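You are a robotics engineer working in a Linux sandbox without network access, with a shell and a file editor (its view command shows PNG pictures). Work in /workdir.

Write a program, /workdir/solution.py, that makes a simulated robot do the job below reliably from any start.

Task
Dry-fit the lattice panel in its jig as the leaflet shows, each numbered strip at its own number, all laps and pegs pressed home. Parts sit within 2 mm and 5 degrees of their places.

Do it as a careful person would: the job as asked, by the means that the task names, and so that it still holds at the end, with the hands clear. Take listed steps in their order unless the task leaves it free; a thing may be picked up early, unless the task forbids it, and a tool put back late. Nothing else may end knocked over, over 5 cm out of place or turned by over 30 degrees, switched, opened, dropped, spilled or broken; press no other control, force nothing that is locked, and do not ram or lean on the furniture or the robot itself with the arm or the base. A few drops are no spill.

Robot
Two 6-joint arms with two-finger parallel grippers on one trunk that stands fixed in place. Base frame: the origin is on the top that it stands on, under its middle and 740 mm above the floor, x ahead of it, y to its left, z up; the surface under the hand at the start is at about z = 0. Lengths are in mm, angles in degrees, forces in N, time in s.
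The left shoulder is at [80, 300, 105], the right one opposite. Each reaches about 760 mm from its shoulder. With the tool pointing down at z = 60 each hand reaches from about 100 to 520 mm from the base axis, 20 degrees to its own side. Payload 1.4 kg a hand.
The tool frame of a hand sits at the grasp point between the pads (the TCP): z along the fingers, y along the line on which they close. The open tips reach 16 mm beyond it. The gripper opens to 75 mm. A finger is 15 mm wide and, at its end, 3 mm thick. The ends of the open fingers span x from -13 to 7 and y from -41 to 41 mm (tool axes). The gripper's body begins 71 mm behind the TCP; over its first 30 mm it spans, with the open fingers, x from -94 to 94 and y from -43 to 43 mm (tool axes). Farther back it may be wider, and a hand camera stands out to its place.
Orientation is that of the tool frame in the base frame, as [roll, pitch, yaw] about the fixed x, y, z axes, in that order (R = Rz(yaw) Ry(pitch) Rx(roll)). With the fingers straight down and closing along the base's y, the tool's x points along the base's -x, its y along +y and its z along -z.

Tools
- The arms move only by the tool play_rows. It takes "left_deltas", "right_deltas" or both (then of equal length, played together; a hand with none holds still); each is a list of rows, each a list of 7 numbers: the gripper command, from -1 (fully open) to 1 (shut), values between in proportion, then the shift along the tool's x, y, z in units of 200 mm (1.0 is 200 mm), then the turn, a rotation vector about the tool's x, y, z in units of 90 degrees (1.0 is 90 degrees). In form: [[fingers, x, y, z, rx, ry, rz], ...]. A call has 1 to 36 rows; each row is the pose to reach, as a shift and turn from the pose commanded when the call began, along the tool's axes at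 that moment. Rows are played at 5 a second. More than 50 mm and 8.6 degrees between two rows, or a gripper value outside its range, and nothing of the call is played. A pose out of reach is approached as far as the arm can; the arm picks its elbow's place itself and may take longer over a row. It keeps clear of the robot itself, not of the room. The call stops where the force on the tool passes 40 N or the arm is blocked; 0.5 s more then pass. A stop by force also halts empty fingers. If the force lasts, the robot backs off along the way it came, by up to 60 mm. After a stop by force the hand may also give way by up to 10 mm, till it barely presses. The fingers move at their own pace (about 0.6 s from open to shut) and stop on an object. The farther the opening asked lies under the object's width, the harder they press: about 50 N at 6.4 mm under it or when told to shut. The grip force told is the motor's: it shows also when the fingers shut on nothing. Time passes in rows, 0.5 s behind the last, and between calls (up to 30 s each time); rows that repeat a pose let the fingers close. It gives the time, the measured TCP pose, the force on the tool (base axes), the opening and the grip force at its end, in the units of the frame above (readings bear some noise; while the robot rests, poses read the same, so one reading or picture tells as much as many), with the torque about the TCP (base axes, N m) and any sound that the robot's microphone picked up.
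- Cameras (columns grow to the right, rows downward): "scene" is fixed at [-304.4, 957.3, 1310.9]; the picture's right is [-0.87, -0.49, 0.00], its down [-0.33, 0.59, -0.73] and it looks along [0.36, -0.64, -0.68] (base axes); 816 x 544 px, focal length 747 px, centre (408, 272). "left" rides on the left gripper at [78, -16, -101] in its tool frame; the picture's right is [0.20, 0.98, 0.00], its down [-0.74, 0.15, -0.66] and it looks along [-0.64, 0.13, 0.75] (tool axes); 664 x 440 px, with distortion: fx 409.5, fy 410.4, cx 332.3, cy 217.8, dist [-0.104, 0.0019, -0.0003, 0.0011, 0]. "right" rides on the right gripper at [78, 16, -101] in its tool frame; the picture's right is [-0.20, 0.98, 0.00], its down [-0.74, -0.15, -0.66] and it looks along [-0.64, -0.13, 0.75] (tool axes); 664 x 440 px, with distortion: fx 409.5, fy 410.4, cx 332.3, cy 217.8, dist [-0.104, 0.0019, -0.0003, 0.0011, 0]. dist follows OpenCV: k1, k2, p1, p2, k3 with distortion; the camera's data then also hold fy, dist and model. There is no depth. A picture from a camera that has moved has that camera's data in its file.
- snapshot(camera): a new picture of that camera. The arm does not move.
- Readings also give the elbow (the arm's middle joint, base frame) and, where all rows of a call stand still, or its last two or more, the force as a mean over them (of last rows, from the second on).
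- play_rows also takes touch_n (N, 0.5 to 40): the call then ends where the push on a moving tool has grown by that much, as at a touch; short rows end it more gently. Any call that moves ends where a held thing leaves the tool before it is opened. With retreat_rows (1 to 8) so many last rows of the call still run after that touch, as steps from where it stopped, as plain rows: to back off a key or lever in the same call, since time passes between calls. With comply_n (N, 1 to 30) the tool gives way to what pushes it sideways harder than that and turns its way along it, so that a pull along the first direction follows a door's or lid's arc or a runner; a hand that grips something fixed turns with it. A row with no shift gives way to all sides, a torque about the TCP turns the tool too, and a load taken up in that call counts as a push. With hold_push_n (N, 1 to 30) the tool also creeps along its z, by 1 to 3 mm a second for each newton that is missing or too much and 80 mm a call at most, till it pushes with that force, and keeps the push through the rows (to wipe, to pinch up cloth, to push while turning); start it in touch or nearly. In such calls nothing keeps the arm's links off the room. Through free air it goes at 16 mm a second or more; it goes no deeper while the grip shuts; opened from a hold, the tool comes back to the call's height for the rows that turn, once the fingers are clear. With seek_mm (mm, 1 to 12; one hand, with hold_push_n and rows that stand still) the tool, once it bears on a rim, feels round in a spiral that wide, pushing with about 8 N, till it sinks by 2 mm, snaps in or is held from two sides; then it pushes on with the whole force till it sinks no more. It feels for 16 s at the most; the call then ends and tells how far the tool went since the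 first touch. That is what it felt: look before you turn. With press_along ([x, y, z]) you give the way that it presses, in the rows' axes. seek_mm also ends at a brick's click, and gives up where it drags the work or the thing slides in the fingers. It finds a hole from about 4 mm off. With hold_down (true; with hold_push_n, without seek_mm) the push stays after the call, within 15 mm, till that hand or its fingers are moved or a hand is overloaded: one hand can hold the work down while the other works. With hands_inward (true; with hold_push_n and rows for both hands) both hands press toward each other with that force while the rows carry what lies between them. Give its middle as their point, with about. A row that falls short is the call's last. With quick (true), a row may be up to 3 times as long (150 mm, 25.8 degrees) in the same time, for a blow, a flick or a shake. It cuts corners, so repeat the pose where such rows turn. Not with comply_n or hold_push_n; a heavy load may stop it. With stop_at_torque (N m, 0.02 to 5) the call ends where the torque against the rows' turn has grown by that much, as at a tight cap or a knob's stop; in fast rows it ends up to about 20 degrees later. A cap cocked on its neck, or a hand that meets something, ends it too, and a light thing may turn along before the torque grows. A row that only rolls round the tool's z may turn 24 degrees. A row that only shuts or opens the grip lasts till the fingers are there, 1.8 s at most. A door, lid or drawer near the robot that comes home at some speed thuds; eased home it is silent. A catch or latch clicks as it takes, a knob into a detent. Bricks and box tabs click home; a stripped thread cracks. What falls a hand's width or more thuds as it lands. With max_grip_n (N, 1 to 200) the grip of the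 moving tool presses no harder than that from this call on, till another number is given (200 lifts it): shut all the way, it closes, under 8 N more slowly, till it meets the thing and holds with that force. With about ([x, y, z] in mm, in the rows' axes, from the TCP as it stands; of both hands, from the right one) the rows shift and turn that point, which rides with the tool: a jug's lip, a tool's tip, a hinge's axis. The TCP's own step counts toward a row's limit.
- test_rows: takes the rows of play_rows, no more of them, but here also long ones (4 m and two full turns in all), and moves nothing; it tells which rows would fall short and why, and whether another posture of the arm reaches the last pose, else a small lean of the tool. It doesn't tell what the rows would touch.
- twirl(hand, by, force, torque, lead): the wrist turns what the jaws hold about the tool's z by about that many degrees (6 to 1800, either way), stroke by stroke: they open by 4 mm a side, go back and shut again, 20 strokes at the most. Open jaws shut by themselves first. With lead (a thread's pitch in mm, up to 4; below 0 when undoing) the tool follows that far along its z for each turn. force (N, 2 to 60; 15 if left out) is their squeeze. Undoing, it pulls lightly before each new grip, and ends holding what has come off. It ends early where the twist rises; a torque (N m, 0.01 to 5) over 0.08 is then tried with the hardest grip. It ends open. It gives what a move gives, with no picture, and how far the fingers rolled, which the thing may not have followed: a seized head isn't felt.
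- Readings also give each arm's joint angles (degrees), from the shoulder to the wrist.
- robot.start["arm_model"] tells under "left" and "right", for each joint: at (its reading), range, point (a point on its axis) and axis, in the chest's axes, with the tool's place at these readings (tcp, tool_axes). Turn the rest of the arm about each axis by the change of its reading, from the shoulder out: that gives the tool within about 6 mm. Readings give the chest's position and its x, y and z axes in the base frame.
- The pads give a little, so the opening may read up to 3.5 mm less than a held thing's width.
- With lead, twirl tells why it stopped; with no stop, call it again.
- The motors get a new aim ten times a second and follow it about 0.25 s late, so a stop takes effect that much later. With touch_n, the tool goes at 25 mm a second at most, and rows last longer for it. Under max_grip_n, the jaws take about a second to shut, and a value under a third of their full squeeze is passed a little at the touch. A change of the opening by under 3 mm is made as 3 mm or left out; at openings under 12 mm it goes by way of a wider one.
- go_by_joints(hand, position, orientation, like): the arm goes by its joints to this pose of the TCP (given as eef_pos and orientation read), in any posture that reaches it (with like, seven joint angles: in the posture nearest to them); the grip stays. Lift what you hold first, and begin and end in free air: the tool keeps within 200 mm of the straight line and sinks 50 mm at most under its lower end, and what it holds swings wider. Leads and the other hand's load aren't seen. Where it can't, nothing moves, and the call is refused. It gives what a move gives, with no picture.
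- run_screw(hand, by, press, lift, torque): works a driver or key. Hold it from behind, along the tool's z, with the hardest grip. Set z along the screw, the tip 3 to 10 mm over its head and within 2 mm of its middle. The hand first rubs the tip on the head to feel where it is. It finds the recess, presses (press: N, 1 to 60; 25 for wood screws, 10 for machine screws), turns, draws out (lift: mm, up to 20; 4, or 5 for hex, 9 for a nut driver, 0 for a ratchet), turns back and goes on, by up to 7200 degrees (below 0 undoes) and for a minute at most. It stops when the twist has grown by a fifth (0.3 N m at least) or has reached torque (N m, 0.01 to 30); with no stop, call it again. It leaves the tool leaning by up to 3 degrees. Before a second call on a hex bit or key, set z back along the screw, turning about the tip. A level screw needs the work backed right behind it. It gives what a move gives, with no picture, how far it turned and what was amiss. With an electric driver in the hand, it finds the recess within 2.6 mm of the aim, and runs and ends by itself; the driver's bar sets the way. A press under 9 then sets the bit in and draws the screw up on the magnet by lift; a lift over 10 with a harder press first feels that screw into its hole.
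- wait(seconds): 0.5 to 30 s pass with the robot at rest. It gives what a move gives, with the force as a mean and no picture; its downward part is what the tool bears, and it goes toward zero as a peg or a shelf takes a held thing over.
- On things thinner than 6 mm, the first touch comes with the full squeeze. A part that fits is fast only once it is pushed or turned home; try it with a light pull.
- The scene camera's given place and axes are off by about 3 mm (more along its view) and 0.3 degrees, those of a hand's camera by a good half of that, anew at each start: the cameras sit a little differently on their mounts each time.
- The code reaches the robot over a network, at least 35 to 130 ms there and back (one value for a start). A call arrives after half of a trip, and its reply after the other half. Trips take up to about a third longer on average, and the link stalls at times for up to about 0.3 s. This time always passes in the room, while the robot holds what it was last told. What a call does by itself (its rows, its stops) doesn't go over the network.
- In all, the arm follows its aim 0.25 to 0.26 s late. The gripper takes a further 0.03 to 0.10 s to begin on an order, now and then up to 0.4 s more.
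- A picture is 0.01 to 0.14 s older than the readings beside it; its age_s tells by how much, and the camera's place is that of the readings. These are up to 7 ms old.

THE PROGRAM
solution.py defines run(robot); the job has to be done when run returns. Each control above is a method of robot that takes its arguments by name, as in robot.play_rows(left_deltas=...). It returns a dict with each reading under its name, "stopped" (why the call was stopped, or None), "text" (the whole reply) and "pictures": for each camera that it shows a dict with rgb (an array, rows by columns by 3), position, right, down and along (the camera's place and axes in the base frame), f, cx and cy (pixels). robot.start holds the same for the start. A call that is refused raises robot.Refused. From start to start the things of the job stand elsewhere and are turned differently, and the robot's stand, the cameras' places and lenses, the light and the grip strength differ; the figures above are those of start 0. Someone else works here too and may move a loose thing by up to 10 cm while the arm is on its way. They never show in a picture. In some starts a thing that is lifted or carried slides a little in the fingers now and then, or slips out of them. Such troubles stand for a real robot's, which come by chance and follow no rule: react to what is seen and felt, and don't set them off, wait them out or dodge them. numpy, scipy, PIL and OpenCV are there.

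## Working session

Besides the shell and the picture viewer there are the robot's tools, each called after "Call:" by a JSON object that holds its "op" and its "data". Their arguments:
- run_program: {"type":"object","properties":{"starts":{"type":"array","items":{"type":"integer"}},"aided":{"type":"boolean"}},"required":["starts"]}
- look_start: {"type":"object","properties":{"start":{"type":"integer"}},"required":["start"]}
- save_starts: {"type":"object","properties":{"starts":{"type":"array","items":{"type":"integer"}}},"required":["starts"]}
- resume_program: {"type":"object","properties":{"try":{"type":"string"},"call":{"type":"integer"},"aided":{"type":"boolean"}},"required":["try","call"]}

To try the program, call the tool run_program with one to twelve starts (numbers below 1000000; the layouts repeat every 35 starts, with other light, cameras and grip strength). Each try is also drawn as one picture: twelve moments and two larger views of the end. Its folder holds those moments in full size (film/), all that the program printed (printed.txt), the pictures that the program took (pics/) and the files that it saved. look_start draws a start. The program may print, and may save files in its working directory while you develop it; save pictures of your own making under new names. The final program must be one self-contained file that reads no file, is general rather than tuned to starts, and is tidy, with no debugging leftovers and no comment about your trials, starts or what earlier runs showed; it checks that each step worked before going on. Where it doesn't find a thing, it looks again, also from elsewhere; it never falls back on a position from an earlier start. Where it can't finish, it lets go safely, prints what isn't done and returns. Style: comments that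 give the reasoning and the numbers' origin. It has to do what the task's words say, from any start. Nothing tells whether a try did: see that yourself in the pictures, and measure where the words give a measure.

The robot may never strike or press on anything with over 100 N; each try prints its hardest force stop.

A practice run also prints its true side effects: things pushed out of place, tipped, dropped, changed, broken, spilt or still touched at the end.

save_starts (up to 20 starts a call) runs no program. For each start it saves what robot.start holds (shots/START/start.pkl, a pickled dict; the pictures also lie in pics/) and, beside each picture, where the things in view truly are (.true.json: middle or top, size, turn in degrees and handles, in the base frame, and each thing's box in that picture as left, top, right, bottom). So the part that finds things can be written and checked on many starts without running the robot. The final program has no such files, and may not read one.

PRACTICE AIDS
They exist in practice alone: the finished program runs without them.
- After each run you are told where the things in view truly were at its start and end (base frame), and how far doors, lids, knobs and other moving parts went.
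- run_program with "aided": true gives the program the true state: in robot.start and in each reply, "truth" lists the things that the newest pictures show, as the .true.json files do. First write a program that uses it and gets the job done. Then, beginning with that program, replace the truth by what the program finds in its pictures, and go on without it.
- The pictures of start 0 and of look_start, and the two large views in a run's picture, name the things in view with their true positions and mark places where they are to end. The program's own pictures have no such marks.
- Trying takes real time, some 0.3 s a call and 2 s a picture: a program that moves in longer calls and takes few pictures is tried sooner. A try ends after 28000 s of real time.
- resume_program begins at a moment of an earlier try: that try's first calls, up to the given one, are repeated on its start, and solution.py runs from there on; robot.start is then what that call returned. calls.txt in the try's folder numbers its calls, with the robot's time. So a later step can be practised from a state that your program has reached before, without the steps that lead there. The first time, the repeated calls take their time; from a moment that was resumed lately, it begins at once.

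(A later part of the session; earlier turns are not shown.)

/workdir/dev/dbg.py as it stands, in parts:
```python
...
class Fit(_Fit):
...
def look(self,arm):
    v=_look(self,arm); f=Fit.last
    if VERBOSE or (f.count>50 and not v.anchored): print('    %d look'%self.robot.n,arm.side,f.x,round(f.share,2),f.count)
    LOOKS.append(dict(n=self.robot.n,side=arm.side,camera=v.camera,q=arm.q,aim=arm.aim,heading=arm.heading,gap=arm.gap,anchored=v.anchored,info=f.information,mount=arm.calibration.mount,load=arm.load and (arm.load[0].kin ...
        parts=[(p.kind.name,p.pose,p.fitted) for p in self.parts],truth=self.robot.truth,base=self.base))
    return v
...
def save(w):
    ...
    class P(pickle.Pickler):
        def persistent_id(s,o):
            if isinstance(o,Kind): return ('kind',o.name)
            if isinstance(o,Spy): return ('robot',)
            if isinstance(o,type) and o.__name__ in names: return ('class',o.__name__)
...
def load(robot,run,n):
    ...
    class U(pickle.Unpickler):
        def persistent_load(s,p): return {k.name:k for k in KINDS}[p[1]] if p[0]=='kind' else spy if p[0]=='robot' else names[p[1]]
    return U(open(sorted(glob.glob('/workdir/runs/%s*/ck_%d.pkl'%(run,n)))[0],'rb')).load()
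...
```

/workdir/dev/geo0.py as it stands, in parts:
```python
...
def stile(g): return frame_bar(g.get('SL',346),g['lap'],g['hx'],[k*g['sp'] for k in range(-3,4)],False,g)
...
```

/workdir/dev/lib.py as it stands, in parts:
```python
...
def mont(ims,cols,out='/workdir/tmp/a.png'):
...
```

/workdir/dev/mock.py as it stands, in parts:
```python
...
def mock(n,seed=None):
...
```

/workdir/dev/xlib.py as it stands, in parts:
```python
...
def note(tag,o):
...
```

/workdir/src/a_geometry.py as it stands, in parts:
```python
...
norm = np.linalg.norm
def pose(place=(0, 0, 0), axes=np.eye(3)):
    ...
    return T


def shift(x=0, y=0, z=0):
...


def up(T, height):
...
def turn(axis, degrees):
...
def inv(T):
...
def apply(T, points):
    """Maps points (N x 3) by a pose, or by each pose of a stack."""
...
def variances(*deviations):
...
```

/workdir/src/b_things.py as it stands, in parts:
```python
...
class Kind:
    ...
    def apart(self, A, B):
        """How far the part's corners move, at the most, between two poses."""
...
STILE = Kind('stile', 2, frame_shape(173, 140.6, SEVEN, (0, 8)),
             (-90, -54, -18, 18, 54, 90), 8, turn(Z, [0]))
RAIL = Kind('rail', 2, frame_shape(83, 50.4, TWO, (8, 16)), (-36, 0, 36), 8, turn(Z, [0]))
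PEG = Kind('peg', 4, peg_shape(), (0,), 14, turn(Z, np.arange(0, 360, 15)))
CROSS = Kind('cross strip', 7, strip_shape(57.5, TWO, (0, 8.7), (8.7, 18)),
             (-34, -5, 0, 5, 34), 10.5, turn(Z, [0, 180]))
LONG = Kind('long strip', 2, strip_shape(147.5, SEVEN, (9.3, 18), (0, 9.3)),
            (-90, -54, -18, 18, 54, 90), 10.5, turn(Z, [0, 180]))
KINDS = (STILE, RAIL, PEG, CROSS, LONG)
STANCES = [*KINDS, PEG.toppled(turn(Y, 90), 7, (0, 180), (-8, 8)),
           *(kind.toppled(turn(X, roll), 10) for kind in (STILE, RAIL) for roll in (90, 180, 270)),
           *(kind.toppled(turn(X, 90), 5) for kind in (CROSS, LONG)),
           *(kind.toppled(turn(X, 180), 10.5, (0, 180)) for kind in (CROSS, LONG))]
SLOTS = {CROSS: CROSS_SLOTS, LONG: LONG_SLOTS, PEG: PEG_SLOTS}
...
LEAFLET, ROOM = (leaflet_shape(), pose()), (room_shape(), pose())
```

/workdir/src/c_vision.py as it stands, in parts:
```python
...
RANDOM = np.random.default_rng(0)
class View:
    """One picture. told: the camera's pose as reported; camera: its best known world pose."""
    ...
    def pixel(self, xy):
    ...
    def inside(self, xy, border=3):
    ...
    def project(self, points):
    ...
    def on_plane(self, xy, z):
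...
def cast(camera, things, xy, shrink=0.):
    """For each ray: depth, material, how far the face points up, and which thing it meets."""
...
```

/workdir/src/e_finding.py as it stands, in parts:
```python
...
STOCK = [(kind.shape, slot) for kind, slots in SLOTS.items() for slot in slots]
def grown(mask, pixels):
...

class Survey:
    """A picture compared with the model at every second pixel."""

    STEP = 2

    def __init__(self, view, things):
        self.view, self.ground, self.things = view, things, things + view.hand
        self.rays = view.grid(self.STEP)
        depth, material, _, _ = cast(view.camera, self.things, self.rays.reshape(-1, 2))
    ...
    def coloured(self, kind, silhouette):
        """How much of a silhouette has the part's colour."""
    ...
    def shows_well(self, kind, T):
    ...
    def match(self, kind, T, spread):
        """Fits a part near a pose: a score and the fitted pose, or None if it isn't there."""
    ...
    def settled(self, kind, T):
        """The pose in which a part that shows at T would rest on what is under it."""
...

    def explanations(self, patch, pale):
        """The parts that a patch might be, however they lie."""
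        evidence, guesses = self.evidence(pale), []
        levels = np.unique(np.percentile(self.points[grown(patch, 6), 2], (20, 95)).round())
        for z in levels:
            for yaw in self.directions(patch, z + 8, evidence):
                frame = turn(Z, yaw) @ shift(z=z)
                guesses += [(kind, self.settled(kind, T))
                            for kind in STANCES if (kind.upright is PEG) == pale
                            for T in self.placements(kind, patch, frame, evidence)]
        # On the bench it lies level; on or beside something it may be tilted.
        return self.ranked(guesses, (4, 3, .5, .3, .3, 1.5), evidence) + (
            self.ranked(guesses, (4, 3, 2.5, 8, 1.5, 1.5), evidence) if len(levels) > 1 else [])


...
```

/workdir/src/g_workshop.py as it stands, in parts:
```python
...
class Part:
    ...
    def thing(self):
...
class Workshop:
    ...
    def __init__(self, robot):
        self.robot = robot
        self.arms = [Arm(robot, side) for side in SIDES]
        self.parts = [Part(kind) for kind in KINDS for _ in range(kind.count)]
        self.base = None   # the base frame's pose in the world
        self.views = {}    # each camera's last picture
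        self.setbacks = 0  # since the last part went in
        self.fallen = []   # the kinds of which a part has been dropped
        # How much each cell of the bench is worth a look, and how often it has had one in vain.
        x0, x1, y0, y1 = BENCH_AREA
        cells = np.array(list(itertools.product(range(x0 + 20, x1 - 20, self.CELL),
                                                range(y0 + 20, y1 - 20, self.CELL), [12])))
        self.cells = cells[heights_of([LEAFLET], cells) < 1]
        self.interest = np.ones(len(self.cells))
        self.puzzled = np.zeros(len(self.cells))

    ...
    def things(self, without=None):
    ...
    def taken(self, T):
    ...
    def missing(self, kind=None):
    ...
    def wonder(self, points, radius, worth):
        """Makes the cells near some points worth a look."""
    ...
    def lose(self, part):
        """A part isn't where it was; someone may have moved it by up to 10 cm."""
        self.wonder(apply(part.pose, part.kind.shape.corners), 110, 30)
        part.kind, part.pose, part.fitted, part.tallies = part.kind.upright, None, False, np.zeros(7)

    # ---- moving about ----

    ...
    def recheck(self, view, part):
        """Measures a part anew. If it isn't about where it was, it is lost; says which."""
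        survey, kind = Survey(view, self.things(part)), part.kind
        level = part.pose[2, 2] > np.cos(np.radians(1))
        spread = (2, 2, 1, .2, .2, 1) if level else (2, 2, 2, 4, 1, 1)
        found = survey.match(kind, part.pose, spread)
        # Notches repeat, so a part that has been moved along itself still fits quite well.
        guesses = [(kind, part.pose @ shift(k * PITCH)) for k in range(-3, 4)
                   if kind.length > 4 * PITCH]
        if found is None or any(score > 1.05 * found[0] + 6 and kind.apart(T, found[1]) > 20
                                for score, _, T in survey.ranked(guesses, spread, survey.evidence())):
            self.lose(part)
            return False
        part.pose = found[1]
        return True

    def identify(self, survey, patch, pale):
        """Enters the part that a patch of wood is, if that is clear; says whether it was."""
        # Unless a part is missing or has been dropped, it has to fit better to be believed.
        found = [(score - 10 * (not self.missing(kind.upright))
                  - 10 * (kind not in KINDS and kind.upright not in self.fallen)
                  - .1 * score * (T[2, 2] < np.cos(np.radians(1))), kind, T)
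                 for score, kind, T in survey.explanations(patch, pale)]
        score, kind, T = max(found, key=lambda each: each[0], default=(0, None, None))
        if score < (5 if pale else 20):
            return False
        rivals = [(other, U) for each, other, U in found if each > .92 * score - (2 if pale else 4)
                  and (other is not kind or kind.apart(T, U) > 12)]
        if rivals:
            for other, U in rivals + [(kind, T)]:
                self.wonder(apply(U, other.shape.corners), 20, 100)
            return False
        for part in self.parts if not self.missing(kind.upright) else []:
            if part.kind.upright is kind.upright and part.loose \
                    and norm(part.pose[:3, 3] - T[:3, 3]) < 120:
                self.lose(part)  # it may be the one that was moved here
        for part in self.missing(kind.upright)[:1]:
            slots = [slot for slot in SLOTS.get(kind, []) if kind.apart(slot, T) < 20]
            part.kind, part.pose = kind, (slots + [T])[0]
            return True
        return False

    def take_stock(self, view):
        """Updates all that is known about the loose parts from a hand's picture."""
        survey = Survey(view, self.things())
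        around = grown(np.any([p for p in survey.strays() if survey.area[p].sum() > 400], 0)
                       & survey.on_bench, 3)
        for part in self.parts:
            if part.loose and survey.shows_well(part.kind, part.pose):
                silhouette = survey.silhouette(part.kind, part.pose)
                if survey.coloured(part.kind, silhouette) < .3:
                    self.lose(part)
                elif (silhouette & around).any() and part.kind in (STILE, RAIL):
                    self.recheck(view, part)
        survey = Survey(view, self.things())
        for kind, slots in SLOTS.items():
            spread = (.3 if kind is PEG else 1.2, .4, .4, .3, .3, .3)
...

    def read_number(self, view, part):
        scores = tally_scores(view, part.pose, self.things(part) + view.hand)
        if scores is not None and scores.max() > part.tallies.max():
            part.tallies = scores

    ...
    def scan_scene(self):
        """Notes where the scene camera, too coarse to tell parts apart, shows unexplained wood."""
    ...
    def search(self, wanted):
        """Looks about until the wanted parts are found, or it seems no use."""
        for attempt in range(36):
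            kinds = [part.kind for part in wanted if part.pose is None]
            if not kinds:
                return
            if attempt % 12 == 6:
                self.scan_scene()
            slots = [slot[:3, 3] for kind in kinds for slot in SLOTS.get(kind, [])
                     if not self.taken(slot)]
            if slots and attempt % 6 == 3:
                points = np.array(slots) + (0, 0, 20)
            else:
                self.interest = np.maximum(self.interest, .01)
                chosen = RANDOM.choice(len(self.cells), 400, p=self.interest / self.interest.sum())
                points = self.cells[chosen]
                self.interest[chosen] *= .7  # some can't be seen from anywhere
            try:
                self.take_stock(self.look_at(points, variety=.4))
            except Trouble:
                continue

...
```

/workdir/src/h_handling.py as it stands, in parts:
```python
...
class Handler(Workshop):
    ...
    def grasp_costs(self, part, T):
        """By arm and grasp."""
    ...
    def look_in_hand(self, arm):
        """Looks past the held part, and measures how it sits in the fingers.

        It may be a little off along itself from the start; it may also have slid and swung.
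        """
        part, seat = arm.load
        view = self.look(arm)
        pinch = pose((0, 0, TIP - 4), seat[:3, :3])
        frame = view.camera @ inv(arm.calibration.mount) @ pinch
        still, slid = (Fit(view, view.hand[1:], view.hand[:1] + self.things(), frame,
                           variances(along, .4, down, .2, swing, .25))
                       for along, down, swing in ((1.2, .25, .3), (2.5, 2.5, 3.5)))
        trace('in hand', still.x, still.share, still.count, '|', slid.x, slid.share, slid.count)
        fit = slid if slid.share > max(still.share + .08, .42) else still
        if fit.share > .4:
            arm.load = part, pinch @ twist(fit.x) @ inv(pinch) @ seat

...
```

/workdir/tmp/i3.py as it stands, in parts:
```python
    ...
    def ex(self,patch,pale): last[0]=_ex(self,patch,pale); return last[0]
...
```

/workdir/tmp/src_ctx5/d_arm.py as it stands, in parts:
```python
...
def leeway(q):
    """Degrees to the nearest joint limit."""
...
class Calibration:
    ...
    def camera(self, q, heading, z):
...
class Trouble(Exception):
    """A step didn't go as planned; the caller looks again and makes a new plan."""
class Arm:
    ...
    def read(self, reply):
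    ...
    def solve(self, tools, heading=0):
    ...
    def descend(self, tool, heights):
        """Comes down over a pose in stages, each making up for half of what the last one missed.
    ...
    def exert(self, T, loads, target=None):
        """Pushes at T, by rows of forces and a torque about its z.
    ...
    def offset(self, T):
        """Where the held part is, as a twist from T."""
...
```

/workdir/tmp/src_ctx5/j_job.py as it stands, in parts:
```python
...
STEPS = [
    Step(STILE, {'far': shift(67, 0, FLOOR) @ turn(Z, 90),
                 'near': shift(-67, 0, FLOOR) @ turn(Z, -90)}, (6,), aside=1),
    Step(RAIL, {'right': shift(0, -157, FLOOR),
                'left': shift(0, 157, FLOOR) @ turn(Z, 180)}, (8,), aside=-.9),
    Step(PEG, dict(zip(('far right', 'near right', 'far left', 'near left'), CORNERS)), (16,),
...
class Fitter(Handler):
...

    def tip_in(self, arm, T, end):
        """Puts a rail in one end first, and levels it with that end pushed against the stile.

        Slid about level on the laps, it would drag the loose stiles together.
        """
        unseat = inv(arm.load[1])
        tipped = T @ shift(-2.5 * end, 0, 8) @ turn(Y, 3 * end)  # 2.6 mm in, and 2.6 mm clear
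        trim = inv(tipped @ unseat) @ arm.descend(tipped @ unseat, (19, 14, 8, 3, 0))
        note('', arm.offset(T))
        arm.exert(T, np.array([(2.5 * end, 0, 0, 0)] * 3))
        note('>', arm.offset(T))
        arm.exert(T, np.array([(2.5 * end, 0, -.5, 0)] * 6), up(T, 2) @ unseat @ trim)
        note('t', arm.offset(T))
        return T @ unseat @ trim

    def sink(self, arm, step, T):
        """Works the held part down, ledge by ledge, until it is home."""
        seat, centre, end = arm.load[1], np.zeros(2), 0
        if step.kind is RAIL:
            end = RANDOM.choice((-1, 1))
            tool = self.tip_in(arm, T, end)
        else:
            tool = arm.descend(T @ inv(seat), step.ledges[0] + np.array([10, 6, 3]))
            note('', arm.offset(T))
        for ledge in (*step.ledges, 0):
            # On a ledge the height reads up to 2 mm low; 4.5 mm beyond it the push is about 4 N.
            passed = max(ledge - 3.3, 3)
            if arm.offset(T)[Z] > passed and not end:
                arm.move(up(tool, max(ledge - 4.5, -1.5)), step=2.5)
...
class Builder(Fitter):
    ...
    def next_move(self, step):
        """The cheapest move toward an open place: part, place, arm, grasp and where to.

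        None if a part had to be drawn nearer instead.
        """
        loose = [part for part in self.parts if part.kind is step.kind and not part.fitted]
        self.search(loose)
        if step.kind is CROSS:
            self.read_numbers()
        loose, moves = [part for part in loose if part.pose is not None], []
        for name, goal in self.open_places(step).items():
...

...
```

```bash
cd /workdir && cat tmp/i2.py tmp/i3.py dev/lib.py dev/mock.py; cat dev/x5.py
```

```text
# replay take_stock over a run's looks before the first pick
exec(open('/workdir/dev/mock.py').read().split("if __name__")[0])
import re
for run in sys.argv[1:]:
    L=load_run(run); d=sorted(glob.glob('runs/%s*'%run))[0]; s=int(d.split('start')[1])%35
    n=int(re.search(r'ck (\d+)',open(d+'/log.txt').read()).group(1))
    truth=mock(s); w=Builder(Fake(s)); t=time.process_time(); k=0; ls=[l for l in L if l['n']<=n]
    seen={'left':0,'right':0}
    for l in ls:
        seen[l['side']]+=1
        if seen[l['side']]>2: w.take_stock(view_of(l)); k+=1
        if not w.missing(): break
    errs=[(p.kind.name[:2]+'*'*(p.kind not in KINDS),round(min(p.kind.upright.apart(p.pose@p.kind.origin,q.pose) for q in truth.parts if q.kind is p.kind.upright))) for p in w.parts if p.pose is not None]
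    print(run,'looks',k,'of',len(ls),'missing',[p.kind.name for p in w.missing()],[e for e in errs if e[1]>2],'%.0fs'%(time.process_time()-t),flush=True)
exec(open('/workdir/dev/mock.py').read().split("if __name__")[0])
import re
def sname(k): return k.name[:2]+('' if k is k.upright else '/%d'%round(abs(untwist(k.origin)[3:].sum())%360 if k.upright is PEG else untwist(k.origin)[3]%360))
ims=[]
for run in sys.argv[1:]:
    L=load_run(run); d=sorted(glob.glob('runs/%s*'%run))[0]; s=int(d.split('start')[1])%35
    n=int(re.search(r'ck (\d+)',open(d+'/log.txt').read()).group(1))
    truth=mock(s); w=Builder(Fake(s)); ls=[l for l in L if l['n']<=n]
    seen={'left':0,'right':0}
    _ex=Survey.explanations; last=[0]
    def ex(self,patch,pale): last[0]=_ex(self,patch,pale); return last[0]
    Survey.explanations=ex
    def ident(survey,patch,pale):
        before=[p.pose for p in w.parts]; r=Workshop.identify(w,survey,patch,pale)
        for p,b in zip(w.parts,before):
            if p.pose is not None and p.pose is not b:
                e=min(p.kind.upright.apart(p.pose@p.kind.origin,q.pose) for q in truth.parts if q.kind is p.kind.upright)
                if e>10:
                    f=Fit(survey.view,[p.thing],survey.things,middle(p.kind,p.pose),variances(.3,.3,.3,.1,.1,.1))
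                    print(run,l['n'],l['anchored'],sname(p.kind),untwist(p.pose),'err',round(e),'share %.2f n %d'%(f.share,f.count),[(round(a),sname(b)) for a,b,c in sorted(last[0],key=lambda e:-e[0])[:4]])
                    ims.append(draw(survey.view,[f],1))
        return r
    w.identify=ident
    for l in ls:
        seen[l['side']]+=1
        if seen[l['side']]>2: w.take_stock(view_of(l))
        if not w.missing(): break
    Survey.explanations=_ex
if ims: mont([cv2.resize(i,None,fx=.75,fy=.75,interpolation=cv2.INTER_AREA) for i in ims[:9]],3)
import glob, pickle, json, sys, time, os
for _f in sorted(glob.glob('/workdir/src/[a-z]_*.py')): exec(compile(open(_f).read(),_f,'exec'))
np.set_printoptions(precision=2, suppress=True, linewidth=200)
JIG=pickle.load(open('/workdir/tmp/jig.pkl','rb'))
def draw(view,fits,scale=2,rot=True):
    im=cv2.resize(view.rgb[...,::-1].astype('u1'),None,fx=scale,fy=scale,interpolation=cv2.INTER_CUBIC)
    for f in fits:
        if not f.count: continue
        for p,w in zip(view.pixel(f.edges.xy),f.weights):
            cv2.circle(im,tuple(np.rint(((p+.5)*scale-.5)*16).astype(int)),18,(0,255,0) if w>.4 else (0,200,255) if w>.1 else (255,0,255),-1,cv2.LINE_AA,4)
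    return cv2.rotate(im,cv2.ROTATE_180) if rot else im
def mont(ims,cols,out='/workdir/tmp/a.png'):
    h=max(i.shape[0] for i in ims); w=max(i.shape[1] for i in ims)
    ims=[cv2.copyMakeBorder(i,0,h-i.shape[0],0,w-i.shape[1],0) for i in ims]
    while len(ims)%cols: ims.append(np.zeros_like(ims[0]))
    cv2.imwrite(out,np.vstack([np.hstack(ims[i:i+cols]) for i in range(0,len(ims),cols)]))
def load_run(d):
    """looks with their views"""
    d=sorted(glob.glob('/workdir/runs/%s*'%d))[0]
    L=pickle.load(open(d+'/looks.pkl','rb'))
    fs=[f for f in sorted(glob.glob(d+'/pics/*.png'),key=lambda f:int(os.path.basename(f).split('_')[0])) if 'scene' not in f and not os.path.basename(f).startswith('000')]
    fs=fs[len(fs)-len(L):] if len(fs)>len(L) else fs
    for l,f in zip(L,fs): l['file']=f
    return L
KIND={k.name:k for k in KINDS}
def view_of(l):
    p=json.load(open(l['file'][:-3]+'json')); p['rgb']=cv2.imread(l['file'])[...,::-1].copy()
    v=View(p); v.camera=l['camera']; v.grey=l['grey']
    hand=[(gripper_shape(l['gap']),pose())]
    if l['load']: hand.append((KIND[l['load'][0]].shape,l['load'][1]))
    v.hand=[(s,v.camera@inv(l['mount'])@T) for s,T in hand]
    return v
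exec(open('/workdir/dev/lib.py').read())
def trace(*a): pass
NAMES={'frame stile':STILE,'frame rail':RAIL,'corner peg':PEG,'numbered cross strip':CROSS,'long notched strip':LONG}
class Fake:
    Refused=KeyError
    def __init__(s,n): s.start=pickle.load(open('/workdir/shots/%d/start.pkl'%n,'rb'))
def mock(n,seed=None):
    w=Builder(Fake(n)); w.base=inv(shift(*JIG[n]))
    w.views={name: View(p) for name,p in w.robot.start['pictures'].items()}
    rs=np.random.default_rng(seed)
    for a in w.arms:
        a.calibration=Calibration(w.base@a.root,MOUNTS[a.side]); a.calibration.sightings=[(np.zeros(6),)]*3
        if seed is not None: a.calibration.z=rs.normal(size=30)*.8
        a.q=a.plan=a.aim=w.parking(a); a.adrift=False
        def play(aims,a=a): a.q=a.aim=a.plan; a.gap=a.load[0].kind.width if a.load else a.opening
        a.play=play
    seen=[]
    for f in glob.glob('/workdir/shots/%d/pics/*.true.json'%n):
        for t in json.load(open(f))['things']:
            k=(t['name'],tuple(t['centre']),t['yaw'])
            if t['name'] in NAMES and k not in seen: seen.append(k)
    for name,c,yaw in seen:
        kind=NAMES[name]; T=w.base@shift(c[0],c[1],round(c[2]-kind.height/2))@turn(Z,yaw)
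        for slot in SLOTS.get(kind,[]):
            if norm(slot[:3,3]-T[:3,3])<5: T=slot
        w.missing(kind)[0].pose=T
    for kind,slots in SLOTS.items():
        for slot in slots:
            if w.missing(kind) and not w.taken(slot): w.missing(kind)[0].pose=slot
    for k,p in zip(rs.permutation(7),[p for p in w.parts if p.kind is CROSS]): p.tallies[k]=1
    for step in STEPS[:2]:
        for p,T in zip(w.missing(step.kind),step.places.values()): p.pose=T; p.fitted=True
    def tug(part):
        way=w.plan_tug(part,False) or part.kind in (STILE,RAIL) and w.plan_tug(part,True)
        if way:
            arm,held,op,pull=way; w.travel(arm,arm.solve(up(part.pose@held,HOVER)),op); part.pose=pull@part.pose
        return bool(way)
    w.tug=tug
    w.search=lambda x: True; w.read_numbers=lambda: None
    return w
def play_out(w,log):
    for _ in range(60):
        step=next((s for s in STEPS if w.open_places(s)),None)
        if step is None: return True
        try:
            move=w.next_move(step)
            if not move: log.append('TUG'); continue
            part,goal,arm,grasp,target=move
            kind=part.kind
            c0,(tool,),(op,)=w.ways_to_hold(arm,part,part.pose,GRASPS[kind][0][[grasp]])
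            held=inv(part.pose)@tool
            w.travel(arm,arm.solve(up(tool,HOVER)),op)
            arm.load=part,inv(held); part.pose=None; arm.gap=kind.width
            (c1,),(tool,),_=w.ways_to_hold(arm,part,up(target,2.5),held[None])
            w.travel(arm,arm.solve(up(tool,HOVER-2.5)))
            part.pose=up(tool,-2.5)@inv(held); arm.load=None; part.fitted=target is goal; arm.opening=kind.width+9
            c=c0[0]+c1+GRASPS[kind][1][grasp]
            if target is not goal: log.append('%s:stop'%kind.name[:4])
            if c>9: log.append('%s:%.0f'%(kind.name[:4],c))
            w.setbacks=0
        except Trouble as t:
            log.append('!!'+str(t)); w.setbacks+=1
            for a in w.arms:
                if a.load: a.load[0].pose=a.planned@a.load[1]; a.load[0].pose[2,3]-=HOVER; a.load=None
            if w.setbacks>1:
                for p in w.parts:
                    if p.kind is step.kind and not p.fitted:
                        log.append('at %s'%untwist(inv(w.base)@p.pose)[[0,1,5]].round())
                for p,T in zip([p for p in w.parts if p.kind is step.kind and not p.fitted],w.open_places(step).values()): p.pose=T; p.fitted=True
                w.setbacks=0
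if __name__=='__main__':
    for n in map(int,sys.argv[1:]):
        t=time.time(); log=[]; w=mock(n); play_out(w,log); print(n,JIG[n],'%.0fs'%(time.time()-t),' '.join(log),flush=True)
_run=run
def rails(w):
    w.begin(); w.search(w.parts)
    w.do(STEPS[0]); w.do(STEPS[1])
    for k in range(6):
        p=[p for p in w.parts if p.kind is RAIL][k%2]; p.fitted=False
        w.do(STEPS[1])
def run(robot): _run(robot,rails)
```

```bash
cd /workdir && python3 - <<'EOF'
import re
p='src/g_workshop.py'; s=open(p).read()
s=s.replace("""        self.fallen = []   # the kinds of which a part has been dropped
""","""        self.astray = []   # the kinds of which a part has gone astray, and so may have toppled
        self.unseen = list(STOCK)  # slots that are taken to be full until they have been seen
""")
s=s.replace("""        self.wonder(apply(part.pose, part.kind.shape.corners), 110, 30)
        part.kind, part.pose, part.fitted, part.tallies = part.kind.upright, None, False, np.zeros(7)
""","""        self.wonder(apply(part.pose, part.kind.shape.corners), 110, 30)
        part.__init__(part.kind.upright)
        self.astray.append(part.kind)
""")
a=s.index("    def identify("); b=s.index("    def read_number(")
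s=s[:a]+'''    def identify(self, survey, patch, pale):
        """Enters the part that a patch of wood is, if that is clear; says whether it was."""
        stances = [kind for kind in STANCES if (kind.upright is PEG) == pale
                   and (kind in KINDS or kind.upright in self.astray)]
        # Toppled or tilted, a part has to fit better to be believed.
        found = [(score * (1 - .1 * (kind not in KINDS) - .1 * tilted(T)), kind, T)
                 for score, kind, T in survey.explanations(patch, stances, pale)]
        score, kind, T = max(found, key=lambda each: each[0], default=(0, None, None))
        if score < (5 if pale else 20):
            return False
        rivals = [(other, U) for each, other, U in found if each > .92 * score - (2 if pale else 4)
                  and (other is not kind or kind.apart(T, U) > 12)]
        if rivals or not survey.shows_well(kind, T):
            for other, U in rivals + [(kind, T)]:
                self.wonder(apply(U, other.shape.corners), 20, 100)
            return False
        for part in self.parts if not self.missing(kind.upright) else []:
            if part.kind.upright is kind.upright and part.loose \\
                    and norm(part.pose[:3, 3] - T[:3, 3]) < 120:
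                self.lose(part)  # it may be the one that was moved here
        for part in self.missing(kind.upright)[:1]:
            slots = [slot for slot in SLOTS.get(kind, []) if kind.apart(slot, T) < 6]
            part.kind, part.pose = kind, (slots + [T])[0]
            return True
        return False

    def take_stock(self, view):
        """Updates all that is known about the loose parts from a hand's picture."""
        def surveyed():
            return Survey(view, self.things() + self.unseen)

        survey = surveyed()
        around = grown(np.any([p for p in survey.strays() if survey.area[p].sum() > 400], 0)
                       & survey.on_bench, 3)
        for part in self.parts:
            if part.loose and survey.shows_well(part.kind, part.pose):
                silhouette = survey.silhouette(part.kind, part.pose)
                if survey.coloured(part.kind, silhouette) < .3:
                    self.lose(part)
                elif (silhouette & around).any() and part.kind in (STILE, RAIL):
                    self.recheck(view, part)
        for kind, slots in SLOTS.items():
            spread = (.3 if kind is PEG else 1.2, .4, .4, .3, .3, .3)
            for slot in slots:
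                if self.missing(kind) and not self.taken(slot) and survey.shows_well(kind, slot):
                    unseen = [thing for thing in self.unseen if thing[1] is not slot]
                    closer = Survey(view, self.things() + unseen)
                    if closer.match(kind, slot, spread):
                        self.missing(kind)[0].pose, self.unseen = slot, unseen
                    elif closer.coloured(kind, closer.silhouette(kind, slot)) < .3:
                        self.unseen = unseen
        # Pegs are pale, and are only sought outside their block once it has been seen.
        survey, strays = surveyed(), []
        presumed = sum(shape is PEG.shape for shape, _ in self.unseen)
        for pale in (False, True)[:1 + (len(self.missing(PEG)) > presumed)]:
            while any(self.identify(survey, patch, pale) for patch in survey.strays(pale)[:4]):
                survey = surveyed()
            strays += survey.strays(pale)
        for part in self.parts:
            if part.kind is CROSS and part.loose:
                self.read_number(view, part)

        xy, depth = view.project(self.cells)
        seen = view.inside(xy, 15) & (depth < 500) & (view.camera[2, 3] > .45 * depth)
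        seen[seen] = cast(view.camera, view.hand + [LEAFLET], xy[seen])[0] > depth[seen] - 5
        self.interest[seen] *= .02
        for patch in strays:
            self.puzzled[self.wonder(view.on_plane(survey.rays[patch], 12), 45, 100)] += 1

'''+s[b:]
s=s.replace("""        level = part.pose[2, 2] > np.cos(np.radians(1))
        spread = (2, 2, 1, .2, .2, 1) if level else (2, 2, 2, 4, 1, 1)
""","""        spread = (2, 2, 2, 4, 1, 1) if tilted(part.pose) else (2, 2, 1, .2, .2, 1)
""")
s=s.replace("""            if attempt % 12 == 6:
                self.scan_scene()
""","""            if attempt % 12 == 6:
                self.scan_scene()
            if attempt == 18:
                self.astray, self.unseen = self.astray + kinds, []
""")
open(p,'w').write(s)
p='src/e_finding.py'; s=open(p).read()
s=s.replace('''    def explanations(self, patch, pale):
        """The parts that a patch might be, however they lie."""''','''    def explanations(self, patch, stances, pale):
        """The parts that a patch might be: score, kind and pose of each."""''')
s=s.replace("""                guesses += [(kind, self.settled(kind, T))
                            for kind in STANCES if (kind.upright is PEG) == pale
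""","""                guesses += [(kind, self.settled(kind, T)) for kind in stances
""")
s=s.replace('''class Survey:''','''def tilted(T):
    return T[2, 2] < np.cos(np.radians(1))


class Survey:''')
open(p,'w').write(s)
p='tmp/i3.py'; s=open(p).read()
s=s.replace("def ex(self,patch,pale): last[0]=_ex(self,patch,pale)","def ex(self,*a): last[0]=_ex(self,*a)")
open(p,'w').write(s)
EOF
export OMP_NUM_THREADS=1
(timeout 560 python3 tmp/i2.py 027_start10 027_start12 027_start13 027_start2 027_start21 > tmp/o1.txt 2>&1 &
timeout 560 python3 tmp/i2.py 027_start23 027_start5 027_start7 027_start8 027_start9 > tmp/o2.txt 2>&1; wait); cat tmp/o1.txt tmp/o2.txt
```

```text
027_start10 looks 36 of 40 missing ['peg', 'peg', 'long strip'] [('st', 3)] 14s
027_start12 looks 11 of 22 missing [] [] 13s
027_start13 looks 8 of 13 missing [] [('cr', 5)] 7s
027_start2 looks 36 of 40 missing ['peg'] [('ra', 3)] 8s
027_start21 looks 16 of 20 missing [] [('st', 4), ('ra', 5), ('ra', 3)] 7s
027_start23 looks 13 of 19 missing [] [] 5s
027_start5 looks 10 of 14 missing ['rail', 'cross strip'] [('st', 6), ('st', 4), ('ra', 6)] 10s
027_start7 looks 15 of 40 missing [] [('ra', 9), ('ra', 8)] 7s
027_start8 looks 17 of 21 missing ['rail'] [('st', 3), ('st', 3), ('ra', 274)] 18s
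027_start9 looks 36 of 40 missing ['rail', 'peg', 'peg'] [('st', 3), ('ra', 3)] 9s
```

```bash
cd /workdir && python3 - <<'EOF'
p='src/j_job.py'; s=open(p).read()
a=s.index("    def tip_in("); b=s.index("    def sink(")
s=s[:a]+'''    def tip_in(self, arm, T, end):
        """Puts a rail in one end first, and levels it with that end pushed against the stile.

        Slid about level on the laps, it would drag the loose stiles together.
        """
        unseat = inv(arm.load[1])
        # Tipped by 5 degrees, its low end comes down on the fence, clear of the stile; from there
        # it is drawn into the corner of the stile's lap and shoulder.
        landing, corner = (T @ shift(*at) @ turn(Y, 5 * end) @ unseat
                           for at in ((-3.5 * end, -1.8, 10.4), (0, .5, 7.2)))
        trim = inv(landing) @ arm.descend(landing, (19, 14, 8, 3, 0))
        note('', arm.offset(T))
        arm.exert(T, np.array([(0, 0, -1.5, 0)] * 2))
        note('v', arm.offset(T))
        if arm.offset(T)[Z] > 12.5:
            raise Trouble('the rail has landed on a stile')
        arm.exert(T, np.array([(1.2 * end, .8, -1.5, 0)] * 5), corner @ trim)
        note('>', arm.offset(T))
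        arm.exert(T, np.array([(2 * end, -.6, -.5, 0)] * 7), up(T, 2) @ unseat @ trim)
        note('t', arm.offset(T))
        return T @ unseat @ trim

'''+s[b:]
s=s.replace("""            end = RANDOM.choice((-1, 1))
""","""            room = leeway(arm.solve(up(T, 29) @ turn(Y, (-5, 5)) @ inv(seat)))
            end = (-1, 1)[np.argmax(np.minimum(room, RANDOM.uniform(2, 4, 2)))]
""")
s=s.replace("(8,), aside=-.9)","(8,), aside=-.7)")
s=s.replace("""        loose = [part for part in self.parts if part.kind is step.kind and not part.fitted]
""","""        loose = [part for part in self.parts if part.kind.upright is step.kind and not part.fitted]
""")
open(p,'w').write(s)
p='src/h_handling.py'; s=open(p).read()
s=s.replace("""        still, slid = (Fit(view, view.hand[1:], view.hand[:1] + self.things(), frame,
                           variances(along, .4, down, .2, swing, .25))
                       for along, down, swing in ((1.2, .25, .3), (2.5, 2.5, 3.5)))
""","""        shows = .01 if part.kind is LONG else 1  # from above, a long strip is the same all along
        still, slid = (Fit(view, view.hand[1:], view.hand[:1] + self.things(), frame,
                           variances(along * shows, .4, down, .2, swing, .25))
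                       for along, down, swing in ((1.2, .25, .3), (2.5, 2.5, 3.5)))
""")
s=s.replace("""        fit = slid if slid.share > max(still.share + .08, .42) else still
""","""        fit = slid if slid.share > max(still.share + .1, .52) and norm(slid.x[:3]) < 6 else still
""")
open(p,'w').write(s)
p='dev/dbg.py'; s=open(p).read()
s=s.replace("if isinstance(o,Kind): return ('kind',o.name)","if isinstance(o,Kind): return ('kind',STANCES.index(o))\n            if isinstance(o,Shape) and any(o is k.shape for k in KINDS): return ('shape',[k.shape for k in KINDS].index(o))\n            if isinstance(o,np.ndarray) and any(o is T for _,T in STOCK): return ('slot',[o is T for _,T in STOCK].index(True))")
s=s.replace("return {k.name:k for k in KINDS}[p[1]] if p[0]=='kind' else","return (STANCES[p[1]] if isinstance(p[1],int) else {k.name:k for k in KINDS}[p[1]]) if p[0]=='kind' else KINDS[p[1]].shape if p[0]=='shape' else STOCK[p[1]][1] if p[0]=='slot' else")
s=s.replace("parts=[(p.kind.name,p.pose,p.fitted)","parts=[(STANCES.index(p.kind),p.pose,p.fitted)")
open(p,'w').write(s)
EOF
grep -h "in hand" runs/027_start*/log.txt | wc -l; python3 - <<'EOF'
import re,glob
for f in sorted(glob.glob('/workdir/runs/027_start*/log.txt')):
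    k=None
    for l in open(f):
        m=re.search(r'plan \S+ (\w+)',l)
        if m: k=m.group(1)
        m=re.search(r'in hand \[(.*?)\] (\S+) (\d+) \| \[(.*?)\] (\S+) (\d+)',l)
        if m and float(m[5])>max(float(m[2])+.08,.42): print(f.split('/')[3],k,m[2],m[3],'|',' '.join(m[4].split()),m[5],m[6])
EOF
```

```text
246
027_start10 stile 0.57 86 | -0.4 0.17 -0.45 -0.03 -0.07 -0.02 0.65 74
027_start12 cross 0.41 52 | 3.57 2.05 7.39 0.58 -2.49 0.36 0.5 53
027_start12 cross 0.33 54 | -6.31 -1.91 -7.63 -0.21 3.41 -0.39 0.58 51
027_start12 cross 0.19 29 | 1.23 -0.02 2.05 0.01 -0.63 -0.02 0.56 16
027_start13 stile 0.68 98 | 0.66 -0.08 -2.26 -0.12 0.06 0.11 0.81 101
027_start13 peg 0.38 15 | -0.13 0.11 0.44 0.01 -1.94 0. 0.5 12
027_start13 cross 0.59 56 | -1.88 -0.43 -3.6 0.08 0.55 -0.2 0.75 57
027_start13 cross 0.57 51 | -4.35 -0.07 -3.68 0.36 0.52 -0.23 0.76 50
027_start13 cross 0.55 57 | -4.67 0.01 -2.67 0.25 0.4 -0.34 0.8 56
027_start13 cross 0.29 53 | -1.76 1.05 -6.26 0.01 -2.83 0.01 0.52 55
027_start13 long 0.37 53 | 1.68 1.72 8.65 0.41 3.74 -0.51 0.5 55
027_start13 long 0.25 55 | 3.83 -1.7 -5.2 -0.26 -1.09 0.51 0.54 55
027_start23 stile 0.19 88 | 0.33 0.02 -0.67 -0.05 8.7 -0.21 0.67 104
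027_start23 stile 0.48 97 | 1.12 -0.31 0.6 -0. 1.77 -0.17 0.64 90
027_start5 peg 0.43 27 | 0.53 0.11 0.54 0.01 1.08 0.01 0.62 20
027_start5 peg 0.61 23 | 0.82 0.13 0.47 0.02 1.8 0.02 0.72 20
027_start7 stile 0.52 95 | 0.26 -0.1 -0.56 -0.13 -4.13 -0.15 0.83 85
027_start7 stile 0.65 86 | -0.29 0.03 0.55 0.04 3.4 -0.05 0.79 99
027_start7 stile 0.45 99 | 0.28 0.05 -0.17 -0.08 -3.77 0.09 0.69 93
027_start8 rail 0.12 85 | 0.4 -0.08 0.78 -0.02 -3.94 -0.15 0.51 99
027_start8 cross 0.33 53 | 1.08 2.08 -2.43 0.31 1.1 -0.23 0.5 56
027_start8 cross 0.04 53 | 0.45 -2.32 0. -0.3 -0.98 0.03 0.63 54
027_start9 stile 0.59 101 | 1.23 0.37 -2.15 -0.08 -0.22 0.13 0.7 101
027_start9 rail 0.39 117 | 0.05 -0.1 0.12 -0.02 2.34 0.13 0.48 114
027_start9 rail 0.13 106 | 0.26 -0.04 0.36 -0.02 3.57 -0.11 0.57 90
027_start9 rail 0.25 97 | -0.06 0.06 0.08 0.03 3.6 0.04 0.52 101
027_start9 rail 0.43 78 | -0.12 -0.15 -0.02 0.09 -2.5 0.24 0.62 84
```

```bash
cd /workdir && python3 - <<'EOF'
import re,glob
for f in ['/workdir/runs/027_start%d/log.txt'%n for n in (12,13,8,23)]:
    k=None; show=False
    for l in open(f):
        m=re.search(r'plan \S+ (\w+)',l)
        if m: k=m.group(1); show=False
        m=re.search(r'in hand \[(.*?)\] (\S+) (\d+) \| \[(.*?)\] (\S+) (\d+)',l)
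        if m and (show or float(m[5])>max(float(m[2])+.08,.42)): print(f.split('/')[3],k,' '.join(m[1].split()[:3]),m[2],m[3],'|',' '.join(m[4].split()),m[5],m[6]); show=True
        if show and 'sink' in l: w=l.split(); print('      ',' '.join(w[1:3]),'..',' '.join(w[-3:]))
EOF
```

```text
027_start12 cross -1.2 0.4 -0.02 0.41 52 | 3.57 2.05 7.39 0.58 -2.49 0.36 0.5 53
027_start12 cross 0.01 -1.04 0.01 0.33 54 | -6.31 -1.91 -7.63 -0.21 3.41 -0.39 0.58 51
       4 -0.3,-0.1,19.9 .. v-0.8,0.8,12.1 v0.2,0.8,-0.3 P0.5,1.3,-1.3
027_start12 cross -0.59 0.35 -0.06 0.19 29 | 1.23 -0.02 2.05 0.01 -0.63 -0.02 0.56 16
027_start12 cross -0.06 0.04 -0.04 0.66 24 | 0.3 -0.01 -0.22 0. -0.53 0.06 0.66 24
       7 0.1,0.6,20.0 .. ~0.4,-0.4,10.8 v0.5,0.4,-0.5 P-0.2,0.8,-1.5
027_start13 stile 0.17 0.09 -0.94 0.68 98 | 0.66 -0.08 -2.26 -0.12 0.06 0.11 0.81 101
027_start13 stile 0.21 0.08 0.1 0.64 102 | 0.15 0.09 0.25 -0.13 -0.02 0.05 0.64 102
       3 0.6,-0.1,9.0 .. 0.6,-0.1,9.0 v0.1,0.2,2.0 P0.3,1.5,-0.1
027_start13 peg 0.72 0.24 0.04 0.38 15 | -0.13 0.11 0.44 0.01 -1.94 0. 0.5 12
027_start13 peg 0.72 -0.05 -0.01 0.04 12 | -2.95 -0.25 -5.24 -0. 6.93 0. 0.08 29
       8 -1.0,-0.2,18.8 .. ~0.7,1.1,5.6 p1.4,0.7,0.1 P1.0,0.7,-0.6
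027_start13 cross -0.34 0.01 -0.26 0.59 56 | -1.88 -0.43 -3.6 0.08 0.55 -0.2 0.75 57
       12 -0.5,0.5,20.6 .. ~-1.7,0.5,4.8 p-2.1,-1.1,-1.7 P-1.6,-1.0,-2.4
027_start13 cross -2.73 0.43 -0.12 0.57 51 | -4.35 -0.07 -3.68 0.36 0.52 -0.23 0.76 50
       12 1.0,-0.7,16.8 .. ~-3.2,-1.2,4.7 p-0.6,-0.8,-1.7 P-1.1,-1.3,-2.2
027_start13 cross -1.28 0.46 -0.24 0.55 57 | -4.67 0.01 -2.67 0.25 0.4 -0.34 0.8 56
       5 -0.5,0.3,20.1 .. ~-0.2,0.2,10.5 v-0.6,-0.1,0.7 P-2.0,-1.2,-1.9
027_start13 cross 1.54 -0.12 0.04 0.29 53 | -1.76 1.05 -6.26 0.01 -2.83 0.01 0.52 55
027_start13 cross 0.41 -0.22 0.03 0.03 59 | -1.4 -1.31 6.1 -0.13 2.28 0.06 0.34 59
       6 -0.7,1.4,17.8 .. ~-2.5,0.1,3.3 ~-2.6,-0.6,-1.3 P-3.8,1.0,-6.2
027_start13 long -0.22 -0.15 0.03 0.37 53 | 1.68 1.72 8.65 0.41 3.74 -0.51 0.5 55
027_start13 long -1.18 -0.18 -0.11 0.26 49 | 0.16 -0.74 -3.66 0.05 -0.32 0.43 0.31 49
       21 -0.1,-0.4,25.8 .. ~0.9,0.5,8.2 p1.5,0.1,8.3 ~0.9,-0.2,8.2
027_start13 long -0.27 -0.34 -0.15 0.29 48 | 0.81 -1.07 -4.12 0.06 1.82 0.48 0.35 47
       20 -0.2,0.7,20.5 .. ~0.4,0.2,7.9 p1.5,0.4,7.9 ~1.0,0.5,8.1
027_start13 long -0.75 -0.41 -0.12 0.25 46 | 0.68 -0.9 -3.22 0.06 1.39 0.52 0.3 50
       22 -1.4,0.8,22.1 .. ~0.2,0.8,7.5 p1.3,0.9,7.7 ~0.4,0.5,7.4
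027_start13 long -2.34 -0.83 -0.19 0.25 55 | 3.83 -1.7 -5.2 -0.26 -1.09 0.51 0.54 55
027_start13 long 0.98 0.02 -0.2 0.67 56 | 2.52 -0.21 -1.84 -0.18 -0.38 0.13 0.7 54
027_start8 rail 0.35 -0.09 -0.06 0.12 85 | 0.4 -0.08 0.78 -0.02 -3.94 -0.15 0.51 99
       4 2.7,-0.2,8.8 .. >-0.4,1.1,8.7 t-2.3,1.2,2.9 P1.0,1.5,-0.1
027_start8 cross 0.24 0.27 -0.01 0.33 53 | 1.08 2.08 -2.43 0.31 1.1 -0.23 0.5 56
027_start8 cross -0.31 0.01 0. 0.04 53 | 0.45 -2.32 0. -0.3 -0.98 0.03 0.63 54
       12 -0.7,0.0,17.5 .. ~1.1,-0.5,4.1 p1.0,-0.6,1.9 P0.3,-0.7,-1.9
027_start23 stile -1.77 0.16 -0.02 0.19 88 | 0.33 0.02 -0.67 -0.05 8.7 -0.21 0.67 104
       4 0.3,0.1,9.9 .. v-0.0,-1.0,3.2 ~-0.5,3.0,0.3 P0.1,3.3,0.2
027_start23 stile 0.7 -0.16 0.17 0.48 97 | 1.12 -0.31 0.6 -0. 1.77 -0.17 0.64 90
       4 1.2,-0.3,9.2 .. v1.0,-0.1,3.0 ~-0.3,0.2,0.8 P-0.1,0.5,0.5
```

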